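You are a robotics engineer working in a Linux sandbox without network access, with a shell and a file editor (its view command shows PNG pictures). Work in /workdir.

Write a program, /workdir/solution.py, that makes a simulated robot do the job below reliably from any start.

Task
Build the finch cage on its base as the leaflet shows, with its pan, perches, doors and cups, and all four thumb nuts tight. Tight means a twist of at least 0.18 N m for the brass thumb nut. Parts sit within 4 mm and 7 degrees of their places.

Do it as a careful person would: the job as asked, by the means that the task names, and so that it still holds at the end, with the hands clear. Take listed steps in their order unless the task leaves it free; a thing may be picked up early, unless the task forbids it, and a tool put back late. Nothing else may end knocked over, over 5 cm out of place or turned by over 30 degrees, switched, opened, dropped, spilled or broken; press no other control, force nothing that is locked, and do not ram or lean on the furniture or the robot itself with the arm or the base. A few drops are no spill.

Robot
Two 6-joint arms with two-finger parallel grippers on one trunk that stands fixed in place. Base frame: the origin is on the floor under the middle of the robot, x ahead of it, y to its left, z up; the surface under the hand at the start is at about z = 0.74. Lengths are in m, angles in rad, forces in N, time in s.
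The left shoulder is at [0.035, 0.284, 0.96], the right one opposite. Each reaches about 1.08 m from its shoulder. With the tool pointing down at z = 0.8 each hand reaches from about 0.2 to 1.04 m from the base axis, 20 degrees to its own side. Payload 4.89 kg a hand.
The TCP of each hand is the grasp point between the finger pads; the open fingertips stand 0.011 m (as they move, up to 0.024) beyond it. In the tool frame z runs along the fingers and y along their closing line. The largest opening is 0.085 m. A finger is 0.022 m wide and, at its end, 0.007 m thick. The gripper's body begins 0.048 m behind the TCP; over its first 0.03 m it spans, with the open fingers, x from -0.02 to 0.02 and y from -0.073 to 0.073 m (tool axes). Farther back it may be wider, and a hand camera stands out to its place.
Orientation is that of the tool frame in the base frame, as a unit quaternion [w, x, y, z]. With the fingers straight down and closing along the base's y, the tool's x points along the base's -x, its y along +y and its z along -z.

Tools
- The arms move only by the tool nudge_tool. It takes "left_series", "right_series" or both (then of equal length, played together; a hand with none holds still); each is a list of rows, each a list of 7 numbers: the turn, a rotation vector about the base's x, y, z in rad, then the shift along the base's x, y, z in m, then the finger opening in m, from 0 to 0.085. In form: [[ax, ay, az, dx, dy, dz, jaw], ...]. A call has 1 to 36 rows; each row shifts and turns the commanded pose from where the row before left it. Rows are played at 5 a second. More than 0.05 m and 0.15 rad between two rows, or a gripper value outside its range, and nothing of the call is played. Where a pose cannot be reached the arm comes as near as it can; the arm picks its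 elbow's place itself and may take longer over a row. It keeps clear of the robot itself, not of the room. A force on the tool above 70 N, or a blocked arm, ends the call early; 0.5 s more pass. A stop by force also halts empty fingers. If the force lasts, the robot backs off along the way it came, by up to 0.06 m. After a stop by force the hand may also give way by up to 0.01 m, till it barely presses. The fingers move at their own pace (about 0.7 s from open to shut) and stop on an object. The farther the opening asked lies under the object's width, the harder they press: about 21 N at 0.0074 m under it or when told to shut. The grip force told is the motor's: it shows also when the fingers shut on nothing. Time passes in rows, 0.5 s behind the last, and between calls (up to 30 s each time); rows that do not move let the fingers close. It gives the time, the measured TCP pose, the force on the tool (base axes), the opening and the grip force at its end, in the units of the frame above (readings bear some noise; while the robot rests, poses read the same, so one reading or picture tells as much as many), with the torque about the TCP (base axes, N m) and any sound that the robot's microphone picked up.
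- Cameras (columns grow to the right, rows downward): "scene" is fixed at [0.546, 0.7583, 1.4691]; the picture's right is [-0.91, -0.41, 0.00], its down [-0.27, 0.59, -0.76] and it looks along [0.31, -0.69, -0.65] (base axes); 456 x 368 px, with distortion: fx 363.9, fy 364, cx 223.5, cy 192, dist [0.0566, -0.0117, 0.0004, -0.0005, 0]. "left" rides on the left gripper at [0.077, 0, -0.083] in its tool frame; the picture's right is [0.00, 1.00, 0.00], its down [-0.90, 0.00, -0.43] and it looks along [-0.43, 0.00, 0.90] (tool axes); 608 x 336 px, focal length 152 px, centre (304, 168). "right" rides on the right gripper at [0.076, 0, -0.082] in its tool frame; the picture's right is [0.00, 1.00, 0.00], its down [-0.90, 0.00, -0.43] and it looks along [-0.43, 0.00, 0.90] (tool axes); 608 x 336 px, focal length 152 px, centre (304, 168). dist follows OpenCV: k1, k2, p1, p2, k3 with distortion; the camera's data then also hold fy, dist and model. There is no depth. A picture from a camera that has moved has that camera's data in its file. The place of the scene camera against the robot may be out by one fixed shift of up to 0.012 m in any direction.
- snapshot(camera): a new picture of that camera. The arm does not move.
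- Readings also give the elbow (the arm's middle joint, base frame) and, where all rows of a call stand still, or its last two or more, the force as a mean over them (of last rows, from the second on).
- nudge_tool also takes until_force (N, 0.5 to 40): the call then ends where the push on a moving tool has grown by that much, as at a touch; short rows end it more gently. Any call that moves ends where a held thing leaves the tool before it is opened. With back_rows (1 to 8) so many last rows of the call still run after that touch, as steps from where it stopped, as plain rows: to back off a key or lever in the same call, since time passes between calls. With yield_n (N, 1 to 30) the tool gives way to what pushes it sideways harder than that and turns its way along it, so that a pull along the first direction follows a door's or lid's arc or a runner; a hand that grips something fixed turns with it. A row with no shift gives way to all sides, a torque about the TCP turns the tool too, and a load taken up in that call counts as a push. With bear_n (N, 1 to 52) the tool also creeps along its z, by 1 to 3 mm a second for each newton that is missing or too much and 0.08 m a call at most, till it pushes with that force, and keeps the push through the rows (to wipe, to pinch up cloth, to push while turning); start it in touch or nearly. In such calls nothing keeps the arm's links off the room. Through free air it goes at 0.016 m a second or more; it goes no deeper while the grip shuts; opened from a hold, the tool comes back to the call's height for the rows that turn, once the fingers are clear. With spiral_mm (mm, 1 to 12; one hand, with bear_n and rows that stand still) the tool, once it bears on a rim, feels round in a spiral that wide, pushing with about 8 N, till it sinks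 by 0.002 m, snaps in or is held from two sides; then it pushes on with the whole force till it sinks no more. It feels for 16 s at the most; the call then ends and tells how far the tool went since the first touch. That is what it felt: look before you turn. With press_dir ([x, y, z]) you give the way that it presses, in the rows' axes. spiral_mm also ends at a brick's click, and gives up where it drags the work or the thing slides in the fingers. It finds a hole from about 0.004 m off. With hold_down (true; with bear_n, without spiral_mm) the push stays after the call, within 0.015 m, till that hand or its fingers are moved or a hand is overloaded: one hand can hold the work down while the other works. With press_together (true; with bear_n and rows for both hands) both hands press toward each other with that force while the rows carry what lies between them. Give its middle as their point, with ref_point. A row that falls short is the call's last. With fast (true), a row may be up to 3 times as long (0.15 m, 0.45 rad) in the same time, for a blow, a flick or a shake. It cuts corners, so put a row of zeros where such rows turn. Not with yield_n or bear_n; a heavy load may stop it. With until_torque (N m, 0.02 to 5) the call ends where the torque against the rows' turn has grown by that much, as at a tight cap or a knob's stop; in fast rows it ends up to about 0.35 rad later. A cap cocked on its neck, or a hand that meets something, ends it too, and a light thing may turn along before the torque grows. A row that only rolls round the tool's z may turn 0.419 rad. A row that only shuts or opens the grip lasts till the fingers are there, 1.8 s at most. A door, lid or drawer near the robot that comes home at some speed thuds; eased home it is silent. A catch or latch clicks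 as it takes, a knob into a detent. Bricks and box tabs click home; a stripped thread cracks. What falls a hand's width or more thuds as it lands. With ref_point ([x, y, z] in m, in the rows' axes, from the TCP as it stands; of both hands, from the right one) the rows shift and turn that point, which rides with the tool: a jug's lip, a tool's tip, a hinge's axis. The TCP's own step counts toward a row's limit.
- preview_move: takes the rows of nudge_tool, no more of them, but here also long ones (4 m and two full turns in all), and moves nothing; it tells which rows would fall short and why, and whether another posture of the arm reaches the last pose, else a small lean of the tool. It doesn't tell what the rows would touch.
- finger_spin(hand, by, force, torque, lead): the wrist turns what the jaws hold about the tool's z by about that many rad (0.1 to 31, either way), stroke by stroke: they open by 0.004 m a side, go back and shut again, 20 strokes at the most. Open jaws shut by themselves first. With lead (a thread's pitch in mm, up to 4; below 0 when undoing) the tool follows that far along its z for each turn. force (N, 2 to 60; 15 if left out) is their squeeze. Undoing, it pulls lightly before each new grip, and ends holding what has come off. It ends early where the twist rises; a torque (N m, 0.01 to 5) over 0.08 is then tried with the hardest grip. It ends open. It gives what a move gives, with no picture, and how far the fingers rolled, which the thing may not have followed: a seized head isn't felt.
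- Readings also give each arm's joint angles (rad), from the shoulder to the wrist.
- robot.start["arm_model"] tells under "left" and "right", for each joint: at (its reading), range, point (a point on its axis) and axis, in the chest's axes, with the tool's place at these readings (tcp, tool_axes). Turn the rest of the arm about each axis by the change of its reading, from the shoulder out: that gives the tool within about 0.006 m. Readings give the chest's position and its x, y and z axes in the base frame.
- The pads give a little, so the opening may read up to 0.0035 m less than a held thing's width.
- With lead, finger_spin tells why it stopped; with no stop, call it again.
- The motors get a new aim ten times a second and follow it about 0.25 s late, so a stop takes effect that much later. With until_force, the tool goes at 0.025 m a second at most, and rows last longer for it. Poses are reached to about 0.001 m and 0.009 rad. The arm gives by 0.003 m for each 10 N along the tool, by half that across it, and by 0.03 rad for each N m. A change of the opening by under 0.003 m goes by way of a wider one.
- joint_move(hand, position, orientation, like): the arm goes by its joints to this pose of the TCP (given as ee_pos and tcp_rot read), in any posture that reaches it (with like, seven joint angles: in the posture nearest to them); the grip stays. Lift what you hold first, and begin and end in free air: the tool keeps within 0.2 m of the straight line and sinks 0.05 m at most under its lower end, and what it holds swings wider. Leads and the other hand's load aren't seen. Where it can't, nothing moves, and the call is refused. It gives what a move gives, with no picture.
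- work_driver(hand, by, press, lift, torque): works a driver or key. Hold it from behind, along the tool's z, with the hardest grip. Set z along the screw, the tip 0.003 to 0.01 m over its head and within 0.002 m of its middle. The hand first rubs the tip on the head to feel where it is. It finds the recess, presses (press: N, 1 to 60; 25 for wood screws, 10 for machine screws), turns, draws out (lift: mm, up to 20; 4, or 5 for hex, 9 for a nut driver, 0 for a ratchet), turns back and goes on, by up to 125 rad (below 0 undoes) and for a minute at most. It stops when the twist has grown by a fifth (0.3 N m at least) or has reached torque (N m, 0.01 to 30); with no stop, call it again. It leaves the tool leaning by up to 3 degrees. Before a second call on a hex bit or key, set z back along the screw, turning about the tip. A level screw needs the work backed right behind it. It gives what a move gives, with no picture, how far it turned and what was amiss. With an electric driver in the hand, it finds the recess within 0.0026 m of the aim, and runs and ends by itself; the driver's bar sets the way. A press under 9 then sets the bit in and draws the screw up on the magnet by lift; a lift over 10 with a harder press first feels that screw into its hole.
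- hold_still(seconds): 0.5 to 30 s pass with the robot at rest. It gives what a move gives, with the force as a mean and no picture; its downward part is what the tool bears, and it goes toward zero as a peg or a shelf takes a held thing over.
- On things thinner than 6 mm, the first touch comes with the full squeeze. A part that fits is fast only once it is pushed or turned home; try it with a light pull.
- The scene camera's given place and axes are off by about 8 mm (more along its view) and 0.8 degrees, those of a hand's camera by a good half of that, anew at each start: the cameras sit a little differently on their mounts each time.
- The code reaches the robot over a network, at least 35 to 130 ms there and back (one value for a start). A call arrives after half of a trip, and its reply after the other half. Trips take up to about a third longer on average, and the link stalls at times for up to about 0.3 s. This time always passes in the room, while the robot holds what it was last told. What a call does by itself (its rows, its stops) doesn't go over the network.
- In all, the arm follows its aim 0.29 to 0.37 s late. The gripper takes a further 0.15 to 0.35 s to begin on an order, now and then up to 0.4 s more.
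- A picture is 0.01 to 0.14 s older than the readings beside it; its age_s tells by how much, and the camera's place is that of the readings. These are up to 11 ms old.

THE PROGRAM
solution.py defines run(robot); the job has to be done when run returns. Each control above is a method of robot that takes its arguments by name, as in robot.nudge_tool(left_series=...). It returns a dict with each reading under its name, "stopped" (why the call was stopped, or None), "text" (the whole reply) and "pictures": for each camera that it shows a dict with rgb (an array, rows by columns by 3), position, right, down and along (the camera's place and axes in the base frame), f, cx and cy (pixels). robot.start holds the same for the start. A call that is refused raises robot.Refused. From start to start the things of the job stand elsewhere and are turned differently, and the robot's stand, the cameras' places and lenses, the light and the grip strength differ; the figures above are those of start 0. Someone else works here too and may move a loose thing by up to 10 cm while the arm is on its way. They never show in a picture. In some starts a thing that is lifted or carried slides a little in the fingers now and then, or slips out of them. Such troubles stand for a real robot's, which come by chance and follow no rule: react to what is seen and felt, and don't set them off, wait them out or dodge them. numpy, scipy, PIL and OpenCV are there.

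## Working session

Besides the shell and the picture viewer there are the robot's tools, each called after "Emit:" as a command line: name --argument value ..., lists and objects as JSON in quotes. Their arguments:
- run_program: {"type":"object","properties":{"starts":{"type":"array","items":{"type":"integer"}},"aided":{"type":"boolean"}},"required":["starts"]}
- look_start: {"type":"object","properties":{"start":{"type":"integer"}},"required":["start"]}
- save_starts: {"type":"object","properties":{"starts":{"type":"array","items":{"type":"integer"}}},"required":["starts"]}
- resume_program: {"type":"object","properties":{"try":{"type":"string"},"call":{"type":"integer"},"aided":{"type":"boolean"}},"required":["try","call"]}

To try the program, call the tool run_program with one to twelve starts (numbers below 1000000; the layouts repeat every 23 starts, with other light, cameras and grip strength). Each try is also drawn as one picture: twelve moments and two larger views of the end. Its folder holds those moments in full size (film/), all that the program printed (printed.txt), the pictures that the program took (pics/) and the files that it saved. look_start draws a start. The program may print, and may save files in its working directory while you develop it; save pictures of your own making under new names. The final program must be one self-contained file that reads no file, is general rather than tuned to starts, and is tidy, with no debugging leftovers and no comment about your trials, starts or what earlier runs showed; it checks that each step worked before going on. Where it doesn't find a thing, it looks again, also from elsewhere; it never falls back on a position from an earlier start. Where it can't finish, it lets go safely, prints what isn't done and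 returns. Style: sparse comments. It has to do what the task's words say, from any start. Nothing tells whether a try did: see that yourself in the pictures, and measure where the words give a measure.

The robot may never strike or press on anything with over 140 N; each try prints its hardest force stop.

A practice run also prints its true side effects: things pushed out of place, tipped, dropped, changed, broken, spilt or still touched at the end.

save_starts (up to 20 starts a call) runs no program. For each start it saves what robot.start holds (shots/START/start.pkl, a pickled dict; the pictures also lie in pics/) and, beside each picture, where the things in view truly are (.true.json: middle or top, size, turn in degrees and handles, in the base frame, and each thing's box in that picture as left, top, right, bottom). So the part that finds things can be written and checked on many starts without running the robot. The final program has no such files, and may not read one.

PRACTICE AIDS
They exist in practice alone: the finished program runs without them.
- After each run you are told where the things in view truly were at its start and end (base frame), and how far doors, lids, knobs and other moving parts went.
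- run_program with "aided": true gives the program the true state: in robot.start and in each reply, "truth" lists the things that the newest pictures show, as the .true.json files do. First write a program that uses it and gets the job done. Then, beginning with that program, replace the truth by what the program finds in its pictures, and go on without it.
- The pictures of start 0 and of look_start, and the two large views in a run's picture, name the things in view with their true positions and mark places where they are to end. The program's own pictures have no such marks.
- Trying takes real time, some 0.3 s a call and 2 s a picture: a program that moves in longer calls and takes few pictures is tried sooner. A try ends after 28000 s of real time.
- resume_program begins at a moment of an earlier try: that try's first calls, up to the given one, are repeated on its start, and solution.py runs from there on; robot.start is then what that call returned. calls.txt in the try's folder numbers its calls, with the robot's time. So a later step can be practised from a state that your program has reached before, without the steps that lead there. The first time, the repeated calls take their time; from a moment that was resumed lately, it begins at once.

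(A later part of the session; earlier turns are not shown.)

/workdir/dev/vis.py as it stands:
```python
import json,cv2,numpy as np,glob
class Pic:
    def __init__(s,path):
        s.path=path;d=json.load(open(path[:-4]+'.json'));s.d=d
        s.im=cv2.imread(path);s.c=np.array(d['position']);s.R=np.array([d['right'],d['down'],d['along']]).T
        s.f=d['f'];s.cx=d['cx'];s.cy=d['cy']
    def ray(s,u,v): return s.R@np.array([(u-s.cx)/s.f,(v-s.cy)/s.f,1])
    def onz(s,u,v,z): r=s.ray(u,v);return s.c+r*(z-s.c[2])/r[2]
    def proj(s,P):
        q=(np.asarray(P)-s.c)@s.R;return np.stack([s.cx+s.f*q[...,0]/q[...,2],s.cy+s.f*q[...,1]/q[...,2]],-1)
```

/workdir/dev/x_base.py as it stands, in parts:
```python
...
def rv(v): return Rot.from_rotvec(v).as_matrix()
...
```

Emit:
run_program --starts '[0,3,9,13]' --aided true

```text
start 0: the program ran to its end; ended at 17 s after 21 calls; force stops 0; side effects: none; picture: runs/006_start0/film.png
truly, at the start (base frame, m): zinc sand pan middle [0.745, 0.0, 0.763], turned -90.0 degrees; grooved post middle [0.915, 0.225, 0.824], turned -90.0 degrees; grooved post middle [0.915, -0.225, 0.824], turned -90.0 degrees; grooved post middle [0.915, 0.287, 0.824], turned -90.0 degrees; grooved post middle [0.915, -0.287, 0.824], turned -90.0 degrees; cage front middle [1.003, 0.333, 0.821], turned -90.0 degrees; cage back middle [1.071, 0.333, 0.821], turned 90.0 degrees; ringed cage end middle [0.719, 0.413, 0.768], turned 6.0 degrees; yellow seed cup middle [0.915, 0.466, 0.759], turned 16.0 degrees; sliding mesh door middle [0.769, 0.306, 0.763], turned 76.0 degrees; wooden perch middle [0.754, -0.265, 0.769], turned 0.0 degrees; ringed cage end middle [0.724, -0.376, 0.772], turned 3.0 degrees; blue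 water cup middle [0.87, -0.398, 0.771], turned -101.0 degrees; sliding mesh door middle [0.837, 0.286, 0.782], turned -72.0 degrees; wooden perch middle [0.819, -0.265, 0.769], turned 0.0 degrees; cage roof middle [1.044, -0.375, 0.776], turned -81.0 degrees
truly, at the end (base frame, m): zinc sand pan middle [0.745, 0.0, 0.763], turned -90.0 degrees; grooved post middle [0.915, 0.225, 0.824], turned -90.0 degrees; grooved post middle [0.915, -0.225, 0.824], turned -90.0 degrees; grooved post middle [0.915, 0.287, 0.824], turned -90.0 degrees; grooved post middle [0.915, -0.287, 0.824], turned -90.0 degrees; cage front middle [1.003, 0.333, 0.821], turned -90.0 degrees; cage back middle [1.071, 0.333, 0.821], turned 90.0 degrees; ringed cage end middle [0.719, 0.413, 0.768], turned 6.0 degrees; yellow seed cup middle [0.915, 0.466, 0.759], turned 16.0 degrees; sliding mesh door middle [0.769, 0.306, 0.763], turned 76.0 degrees; wooden perch middle [0.754, -0.265, 0.769], turned 0.0 degrees; ringed cage end middle [0.724, -0.376, 0.772], turned 3.0 degrees; blue water cup middle [0.87, -0.398, 0.771], turned -101.0 degrees; sliding mesh door middle [0.837, 0.286, 0.782], turned -72.0 degrees; wooden perch middle [0.819, -0.265, 0.769], turned 0.0 degrees; cage roof middle [1.044, -0.375, 0.776], turned -81.0 degrees
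1797944752.4324436 29.079439878463745

start 3: the program ran to its end; ended at 17 s after 21 calls; force stops 0; side effects: none; picture: runs/006_start3/film.png
truly, at the start (base frame, m): zinc sand pan middle [0.745, -0.05, 0.763], turned -90.0 degrees; grooved post middle [0.915, 0.175, 0.824], turned -90.0 degrees; grooved post middle [0.915, -0.275, 0.824], turned -90.0 degrees; grooved post middle [0.915, 0.237, 0.824], turned -90.0 degrees; grooved post middle [0.915, -0.337, 0.824], turned -90.0 degrees; cage front middle [1.003, 0.283, 0.821], turned -90.0 degrees; cage back middle [1.071, 0.283, 0.821], turned 90.0 degrees; ringed cage end middle [0.784, 0.327, 0.77], turned 179.0 degrees; yellow seed cup middle [0.948, 0.42, 0.759], turned -46.0 degrees; sliding mesh door middle [0.87, 0.416, 0.751], turned 84.0 degrees; wooden perch middle [0.754, -0.315, 0.769], turned 0.0 degrees; ringed cage end middle [0.73, -0.477, 0.776], turned -73.0 degrees; blue water cup middle [0.796, -0.444, 0.771], turned -178.0 degrees; sliding mesh door middle [0.738, 0.219, 0.763], turned -3.0 degrees; wooden perch middle [0.819, -0.315, 0.769], turned 0.0 degrees; cage roof middle [1.07, -0.395, 0.776], turned -73.0 degrees
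truly, at the end (base frame, m): zinc sand pan middle [0.745, -0.05, 0.763], turned -90.0 degrees; grooved post middle [0.915, 0.175, 0.824], turned -90.0 degrees; grooved post middle [0.915, -0.275, 0.824], turned -90.0 degrees; grooved post middle [0.915, 0.237, 0.824], turned -90.0 degrees; grooved post middle [0.915, -0.337, 0.824], turned -90.0 degrees; cage front middle [1.003, 0.283, 0.821], turned -90.0 degrees; cage back middle [1.071, 0.283, 0.821], turned 90.0 degrees; ringed cage end middle [0.784, 0.327, 0.77], turned 179.0 degrees; yellow seed cup middle [0.948, 0.42, 0.759], turned -46.0 degrees; sliding mesh door middle [0.87, 0.416, 0.751], turned 84.0 degrees; wooden perch middle [0.754, -0.315, 0.769], turned 0.0 degrees; ringed cage end middle [0.73, -0.477, 0.776], turned -73.0 degrees; blue water cup middle [0.796, -0.444, 0.771], turned -178.0 degrees; sliding mesh door middle [0.738, 0.219, 0.763], turned -3.0 degrees; wooden perch middle [0.819, -0.315, 0.769], turned 0.0 degrees; cage roof middle [1.07, -0.395, 0.776], turned -73.0 degrees
1797944753.625229 30.573365926742554

start 9: the program ran to its end; ended at 17 s after 21 calls; force stops 0; side effects: none; picture: runs/006_start9/film.png
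truly, at the start (base frame, m): zinc sand pan middle [0.695, 0.1, 0.763], turned -90.0 degrees; grooved post middle [0.865, 0.325, 0.824], turned -90.0 degrees; grooved post middle [0.865, -0.125, 0.824], turned -90.0 degrees; grooved post middle [0.865, 0.387, 0.824], turned -90.0 degrees; grooved post middle [0.865, -0.187, 0.824], turned -90.0 degrees; cage front middle [0.953, 0.433, 0.821], turned -90.0 degrees; cage back middle [1.021, 0.433, 0.821], turned 90.0 degrees; ringed cage end middle [0.679, 0.436, 0.77], turned -73.0 degrees; yellow seed cup middle [0.787, 0.292, 0.771], turned 165.0 degrees; sliding mesh door middle [0.934, 0.576, 0.748], turned 179.0 degrees; wooden perch middle [0.704, -0.165, 0.769], turned 0.0 degrees; ringed cage end middle [0.723, -0.387, 0.763], turned -73.0 degrees; blue water cup middle [0.909, -0.368, 0.76], turned -176.0 degrees; sliding mesh door middle [0.888, 0.488, 0.763], turned -155.0 degrees; wooden perch middle [0.769, -0.165, 0.769], turned 0.0 degrees; cage roof middle [1.074, -0.281, 0.776], turned -116.0 degrees
truly, at the end (base frame, m): zinc sand pan middle [0.695, 0.1, 0.763], turned -90.0 degrees; grooved post middle [0.865, 0.325, 0.824], turned -90.0 degrees; grooved post middle [0.865, -0.125, 0.824], turned -90.0 degrees; grooved post middle [0.865, 0.387, 0.824], turned -90.0 degrees; grooved post middle [0.865, -0.187, 0.824], turned -90.0 degrees; cage front middle [0.953, 0.433, 0.821], turned -90.0 degrees; cage back middle [1.021, 0.433, 0.821], turned 90.0 degrees; ringed cage end middle [0.679, 0.436, 0.77], turned -73.0 degrees; yellow seed cup middle [0.787, 0.292, 0.771], turned 165.0 degrees; sliding mesh door middle [0.934, 0.576, 0.748], turned 179.0 degrees; wooden perch middle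 [0.704, -0.165, 0.769], turned 0.0 degrees; ringed cage end middle [0.723, -0.387, 0.763], turned -73.0 degrees; blue water cup middle [0.909, -0.368, 0.76], turned -176.0 degrees; sliding mesh door middle [0.888, 0.488, 0.763], turned -155.0 degrees; wooden perch middle [0.769, -0.165, 0.769], turned 0.0 degrees; cage roof middle [1.074, -0.281, 0.776], turned -116.0 degrees
1797944752.186002 28.971757888793945

start 13: the program ran to its end; ended at 18 s after 21 calls; force stops 0; side effects: none; picture: runs/006_start13/film.png
truly, at the start (base frame, m): zinc sand pan middle [0.745, 0.0, 0.763], turned -90.0 degrees; grooved post middle [0.915, 0.225, 0.824], turned -90.0 degrees; grooved post middle [0.915, -0.225, 0.824], turned -90.0 degrees; grooved post middle [0.915, 0.287, 0.824], turned -90.0 degrees; grooved post middle [0.915, -0.287, 0.824], turned -90.0 degrees; cage front middle [1.003, 0.333, 0.821], turned -90.0 degrees; cage back middle [1.071, 0.333, 0.821], turned 90.0 degrees; ringed cage end middle [0.754, 0.355, 0.77], turned -80.0 degrees; yellow seed cup middle [0.801, 0.456, 0.759], turned -91.0 degrees; sliding mesh door middle [0.71, 0.124, 0.763], turned 173.0 degrees; wooden perch middle [0.754, -0.265, 0.769], turned 0.0 degrees; ringed cage end middle [0.711, -0.441, 0.774], turned 29.0 degrees; blue water cup middle [0.928, -0.435, 0.771], turned -166.0 degrees; sliding mesh door middle [0.841, 0.197, 0.762], turned 167.0 degrees; wooden perch middle [0.819, -0.265, 0.769], turned 0.0 degrees; cage roof middle [1.105, -0.372, 0.776], turned 55.0 degrees
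truly, at the end (base frame, m): zinc sand pan middle [0.745, 0.0, 0.763], turned -90.0 degrees; grooved post middle [0.915, 0.225, 0.824], turned -90.0 degrees; grooved post middle [0.915, -0.225, 0.824], turned -90.0 degrees; grooved post middle [0.915, 0.287, 0.824], turned -90.0 degrees; grooved post middle [0.915, -0.287, 0.824], turned -90.0 degrees; cage front middle [1.003, 0.333, 0.821], turned -90.0 degrees; cage back middle [1.071, 0.333, 0.821], turned 90.0 degrees; ringed cage end middle [0.754, 0.355, 0.77], turned -80.0 degrees; yellow seed cup middle [0.801, 0.456, 0.759], turned -91.0 degrees; sliding mesh door middle [0.71, 0.124, 0.763], turned 173.0 degrees; wooden perch middle [0.754, -0.265, 0.769], turned 0.0 degrees; ringed cage end middle [0.711, -0.441, 0.774], turned 29.0 degrees; blue water cup middle [0.928, -0.435, 0.771], turned -166.0 degrees; sliding mesh door middle [0.841, 0.197, 0.762], turned 167.0 degrees; wooden perch middle [0.819, -0.265, 0.769], turned 0.0 degrees; cage roof middle [1.105, -0.372, 0.776], turned 55.0 degrees
1797944750.5210426 29.018932819366455
```

```bash
cd /workdir
python3 - <<'E'
import cv2,glob,numpy as np
rows=[]
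for s in (0,3,9,13):
    l=sorted(glob.glob(f'runs/006_start{s}/pics/*left.png'));r=sorted(glob.glob(f'runs/006_start{s}/pics/*right.png'))
    if s==0:
        rows.append(np.hstack([cv2.imread(f)[::-1,::-1][110:] for f in l[1:4]]))
        rows.append(np.hstack([cv2.imread(f)[::-1,::-1][110:] for f in [l[4],l[6],l[7]]]))
    rows.append(np.hstack([cv2.resize(cv2.imread(f)[::-1,::-1][160:,76:-76],None,fx=2,fy=2,interpolation=cv2.INTER_CUBIC) for f in (l[5],r[5])]))
cv2.imwrite('/tmp/a.png',np.vstack(rows))
E
```

```text
(no output)
```

View /tmp/a.png

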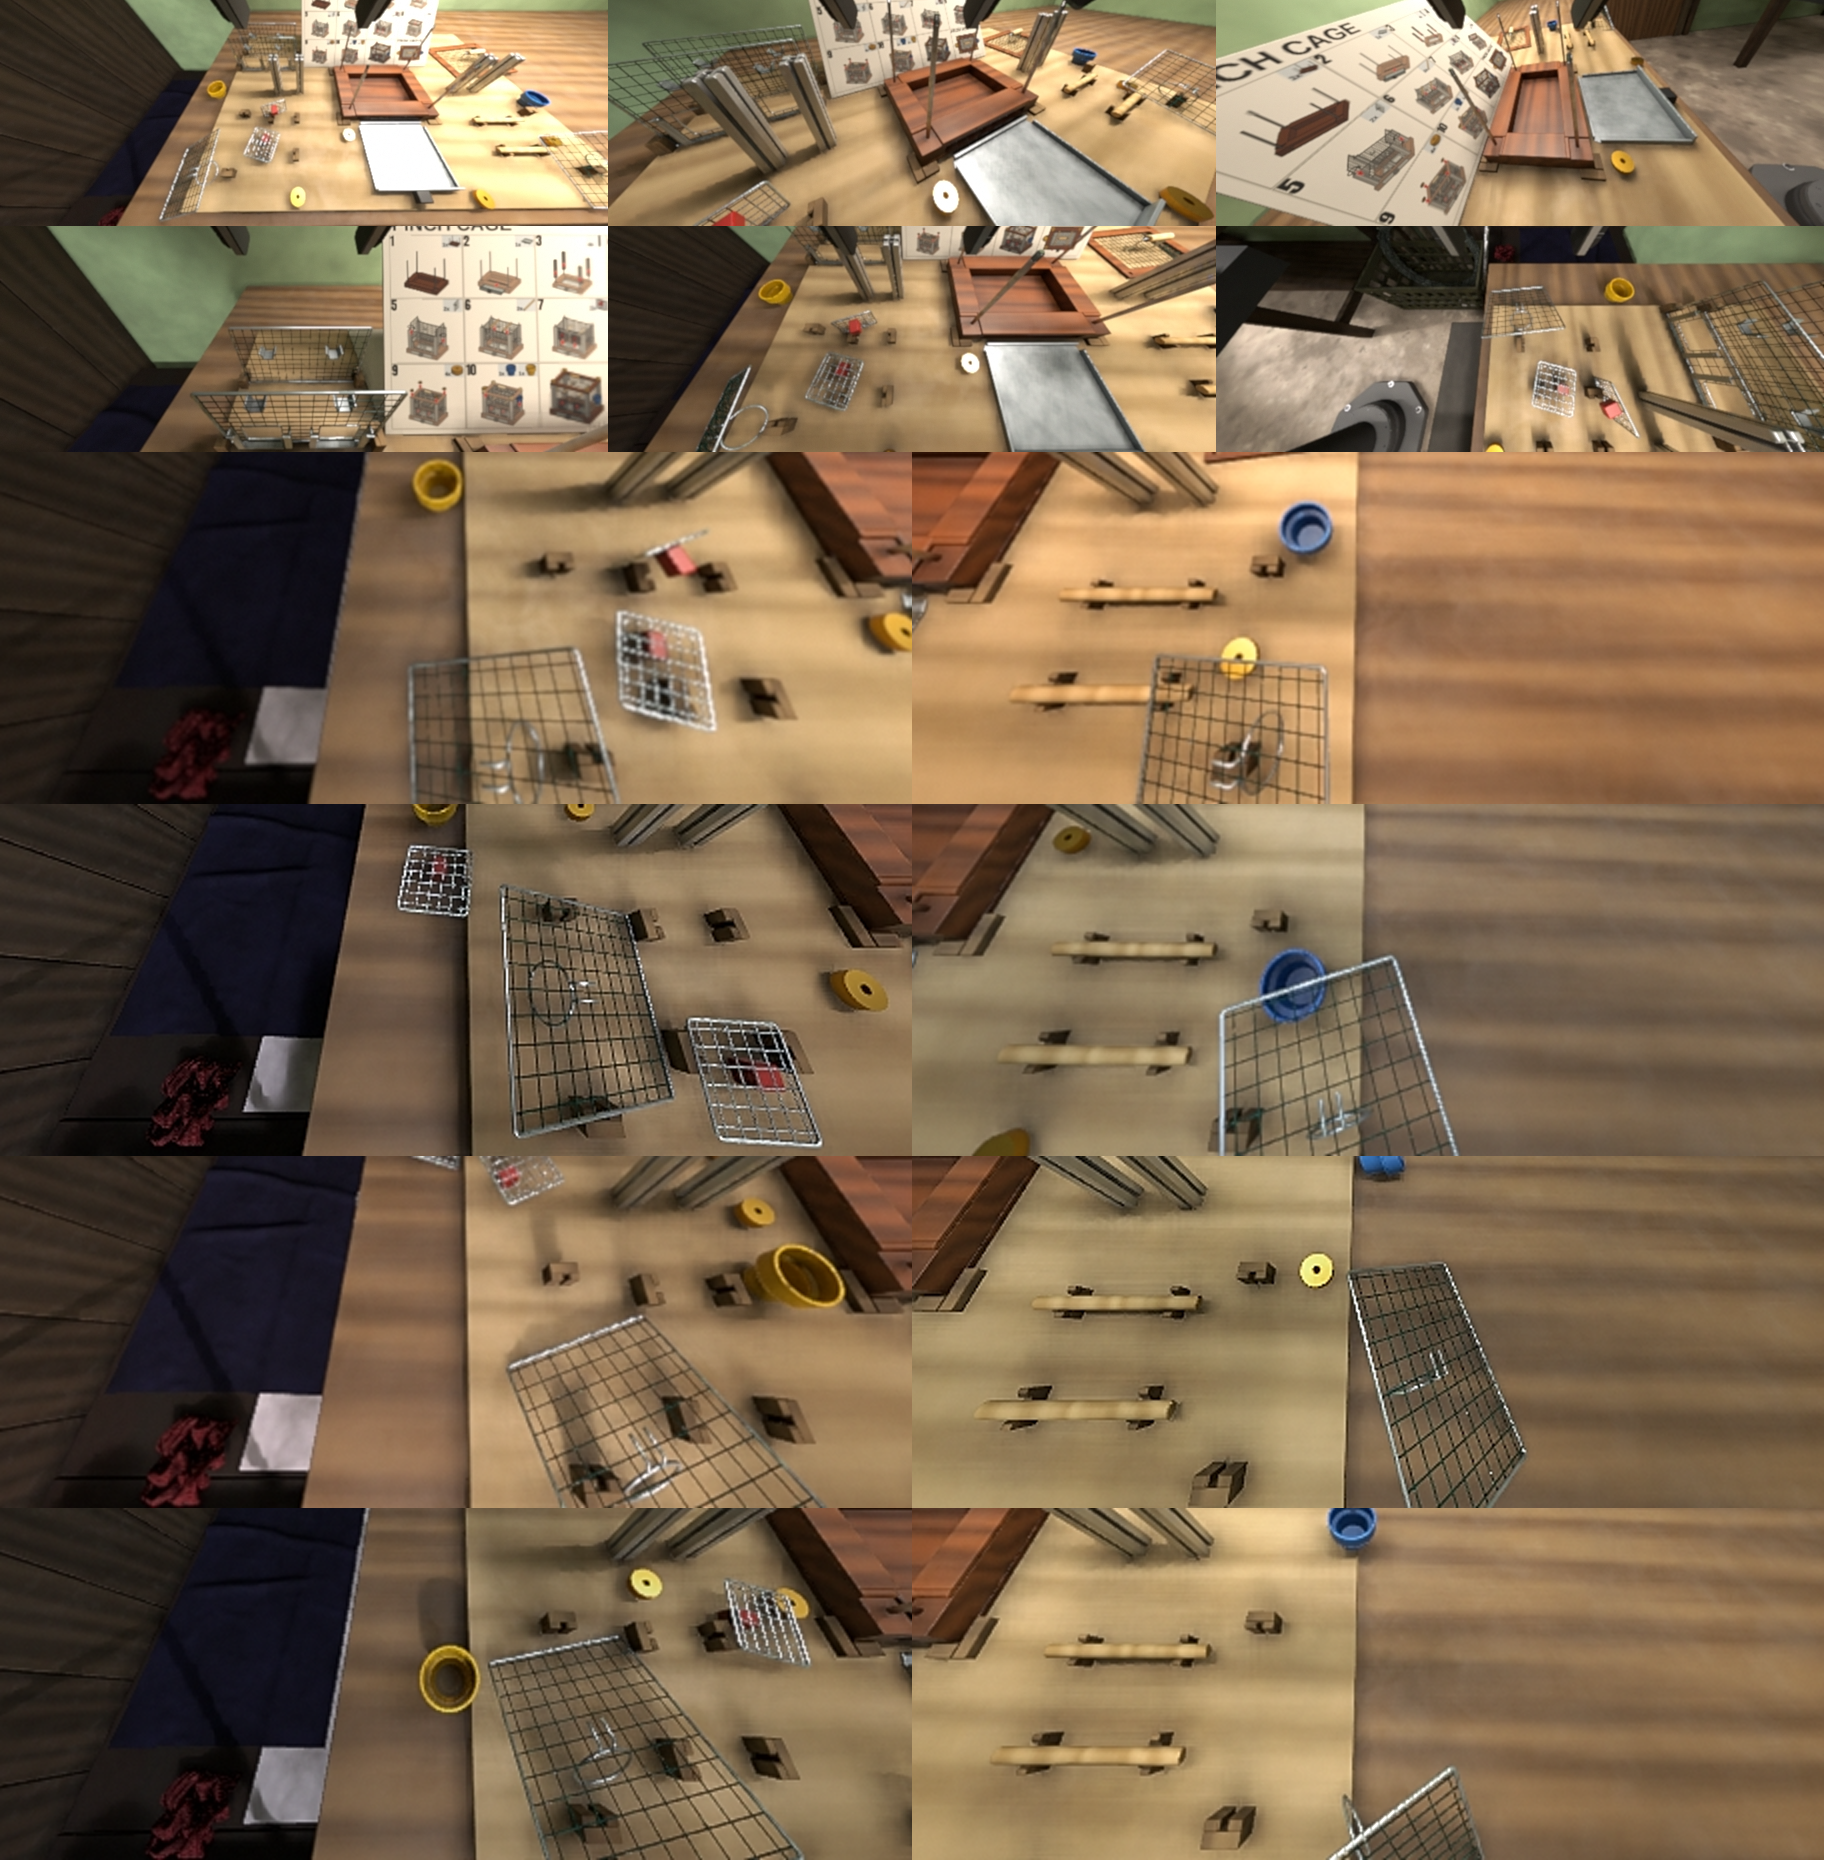

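```bash
cd /workdir/dev; cat > meas.py <<'E'
from vis import *
from x_base import *
CAL={'left':np.array([-0.2953,0.0506,-10.7764,0.1766,0.6091,-5.0066])/1000,'right':np.array([-2.3421,0.2105,7.8387,5.0275,4.0394,-0.7855])/1000}
O=np.array([0.865,-0.05,0.752])
def pic(i,run='005_start2'):
    f=glob.glob(f'/workdir/runs/{run}/pics/{i:03d}_*.png')[0];p=Pic(f);x=CAL['left' if 'left' in f else 'right']
    p.c=p.c+p.R@x[:3];p.R=p.R@rv(x[3:]);p.cx-=.5;p.cy-=.5;return p
def tri(*obs):
    A=np.zeros((3,3));b=np.zeros(3)
    for i,x1,y1,X,Y in obs:
        p=pic(i);r=p.ray(x1-X/3-.5,y1-Y/3-.5);r/=np.linalg.norm(r);M=np.eye(3)-np.outer(r,r);A+=M;b+=M@p.c
    return ((np.linalg.solve(A,b)-O)*1000).round(1)
def on(i,x1,y1,X,Y,ax,val):
    p=pic(i);r=p.ray(x1-X/3-.5,y1-Y/3-.5);return ((p.c+r*(O[ax]+val/1000-p.c[ax])/r[ax]-O)*1000).round(1)
def rect(p,o,e1,e2,r1,r2,s=5,g=10,gain=1):
    a,b=np.meshgrid(np.arange(r1[0],r1[1],1/s),np.arange(r2[1],r2[0],-1/s))
    P=np.array(o)+(a[...,None]*np.array(e1)+b[...,None]*np.array(e2))/1000
    uv=p.proj(P).astype(np.float32);im=cv2.remap(p.im,uv[...,0],uv[...,1],cv2.INTER_CUBIC)
    im=(255*(im/255.)**(1/gain)).astype(np.uint8)
    for x in range(int(np.ceil(r1[0]/g))*g,r1[1],g):
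        X=int((x-r1[0])*s)
        if x%(2*g)==0 or s*g>45:cv2.putText(im,str(x),(X-10,12),0,0.4,(0,255,0),1)
        for y in range(int(np.ceil(r2[0]/g))*g,r2[1],g):
            Y=int((r2[1]-y)*s);cv2.drawMarker(im,(X,Y),(0,255,0),cv2.MARKER_CROSS,4);cv2.putText(im,str(y),(0,Y+4),0,0.4,(0,255,0),1)
    return im
def save(rows,f='/tmp/a.png'):
    def pad(i,h,w): return cv2.copyMakeBorder(i,0,h-i.shape[0],0,w-i.shape[1],0)
    rows=[np.hstack([pad(i,max(j.shape[0] for j in r),i.shape[1]+4) for i in r]) for r in rows]
    cv2.imwrite(f,np.vstack([pad(r,r.shape[0]+4,max(j.shape[1] for j in rows)) for r in rows]))
X,Y,Z=np.eye(3)
E
python3 - <<'E'
from meas import *
print('front TL',tri((10,454,220,105,500),(12,454,220,148,231),(17,454,220,20,135),(15,454,220,338,213)))
print('front TR',tri((10,454,220,795,502),(12,454,220,750,235),(17,454,220,498,136)))
print('back TL',tri((10,454,220,225,288),(12,454,220,252,165),(17,454,220,115,22)))
print('back TR',tri((10,454,220,672,290),(12,454,220,648,166),(17,454,220,488,23)))
print('end T',tri((19,404,200,358,110),(22,404,200,487,218),(29,404,200,512,92)),tri((19,404,200,385,588),(22,404,200,102,218),(29,404,200,77,91)))
print('base corner top',tri((93,454,200,73,292),(91,454,200,224,95)),tri((93,454,200,812,292),(91,454,200,668,96)))
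for n,(a,b) in dict(rail=(162,280),slot=(181,311),slotb=(181,355),corner=(73,292),slotr=(703,311),railr=(720,280)).items(): print(n,on(93,454,200,a,b,0,-78))
print('rod tip',on(63,454,200,12,243,0,64),on(63,454,200,853,243,0,64))
e2=np.array([np.sin(.05),0,np.cos(.05)])
save([[rect(pic(12),O+[.085,.333,0],-Y,e2,(-110,110),(-10,145),4,gain=1.3),rect(pic(10),O+[.165,.333,0],-Y,e2*[-1,1,1],(-110,110),(-10,145),4,gain=1.3)],
[rect(pic(34),O+[0,0,.033],-Y,X,(-130,90),(-90,90),4,gain=1.3),rect(pic(29),O+[-.135,.373,0],X,[0,-.05,1],(-75,75),(-10,145),5,gain=1.5)]])
E
```

```text
front TL [ 81.5 423.6 136.2]
front TR [ 82.5 241.7 135.1]
back TL [158.2 425.3 134.8]
back TR [157.  242.1 135.5]
end T [-79.  371.7 135.6] [-193.4  371.5  135.5]
base corner top [-87.2 116.5  28.5] [ -85.5 -116.2   28. ]
rail [-78.   94.3  27.7]
slot [-78.   88.5  16.8]
slotb [-78.   89.3   1.2]
corner [-78.  124.5  23.4]
slotr [-78.  -86.5  17.2]
railr [-78.  -91.7  28. ]
rod tip [ 64.  103.4 186.3] [  64.  -101.6  186.5]
```

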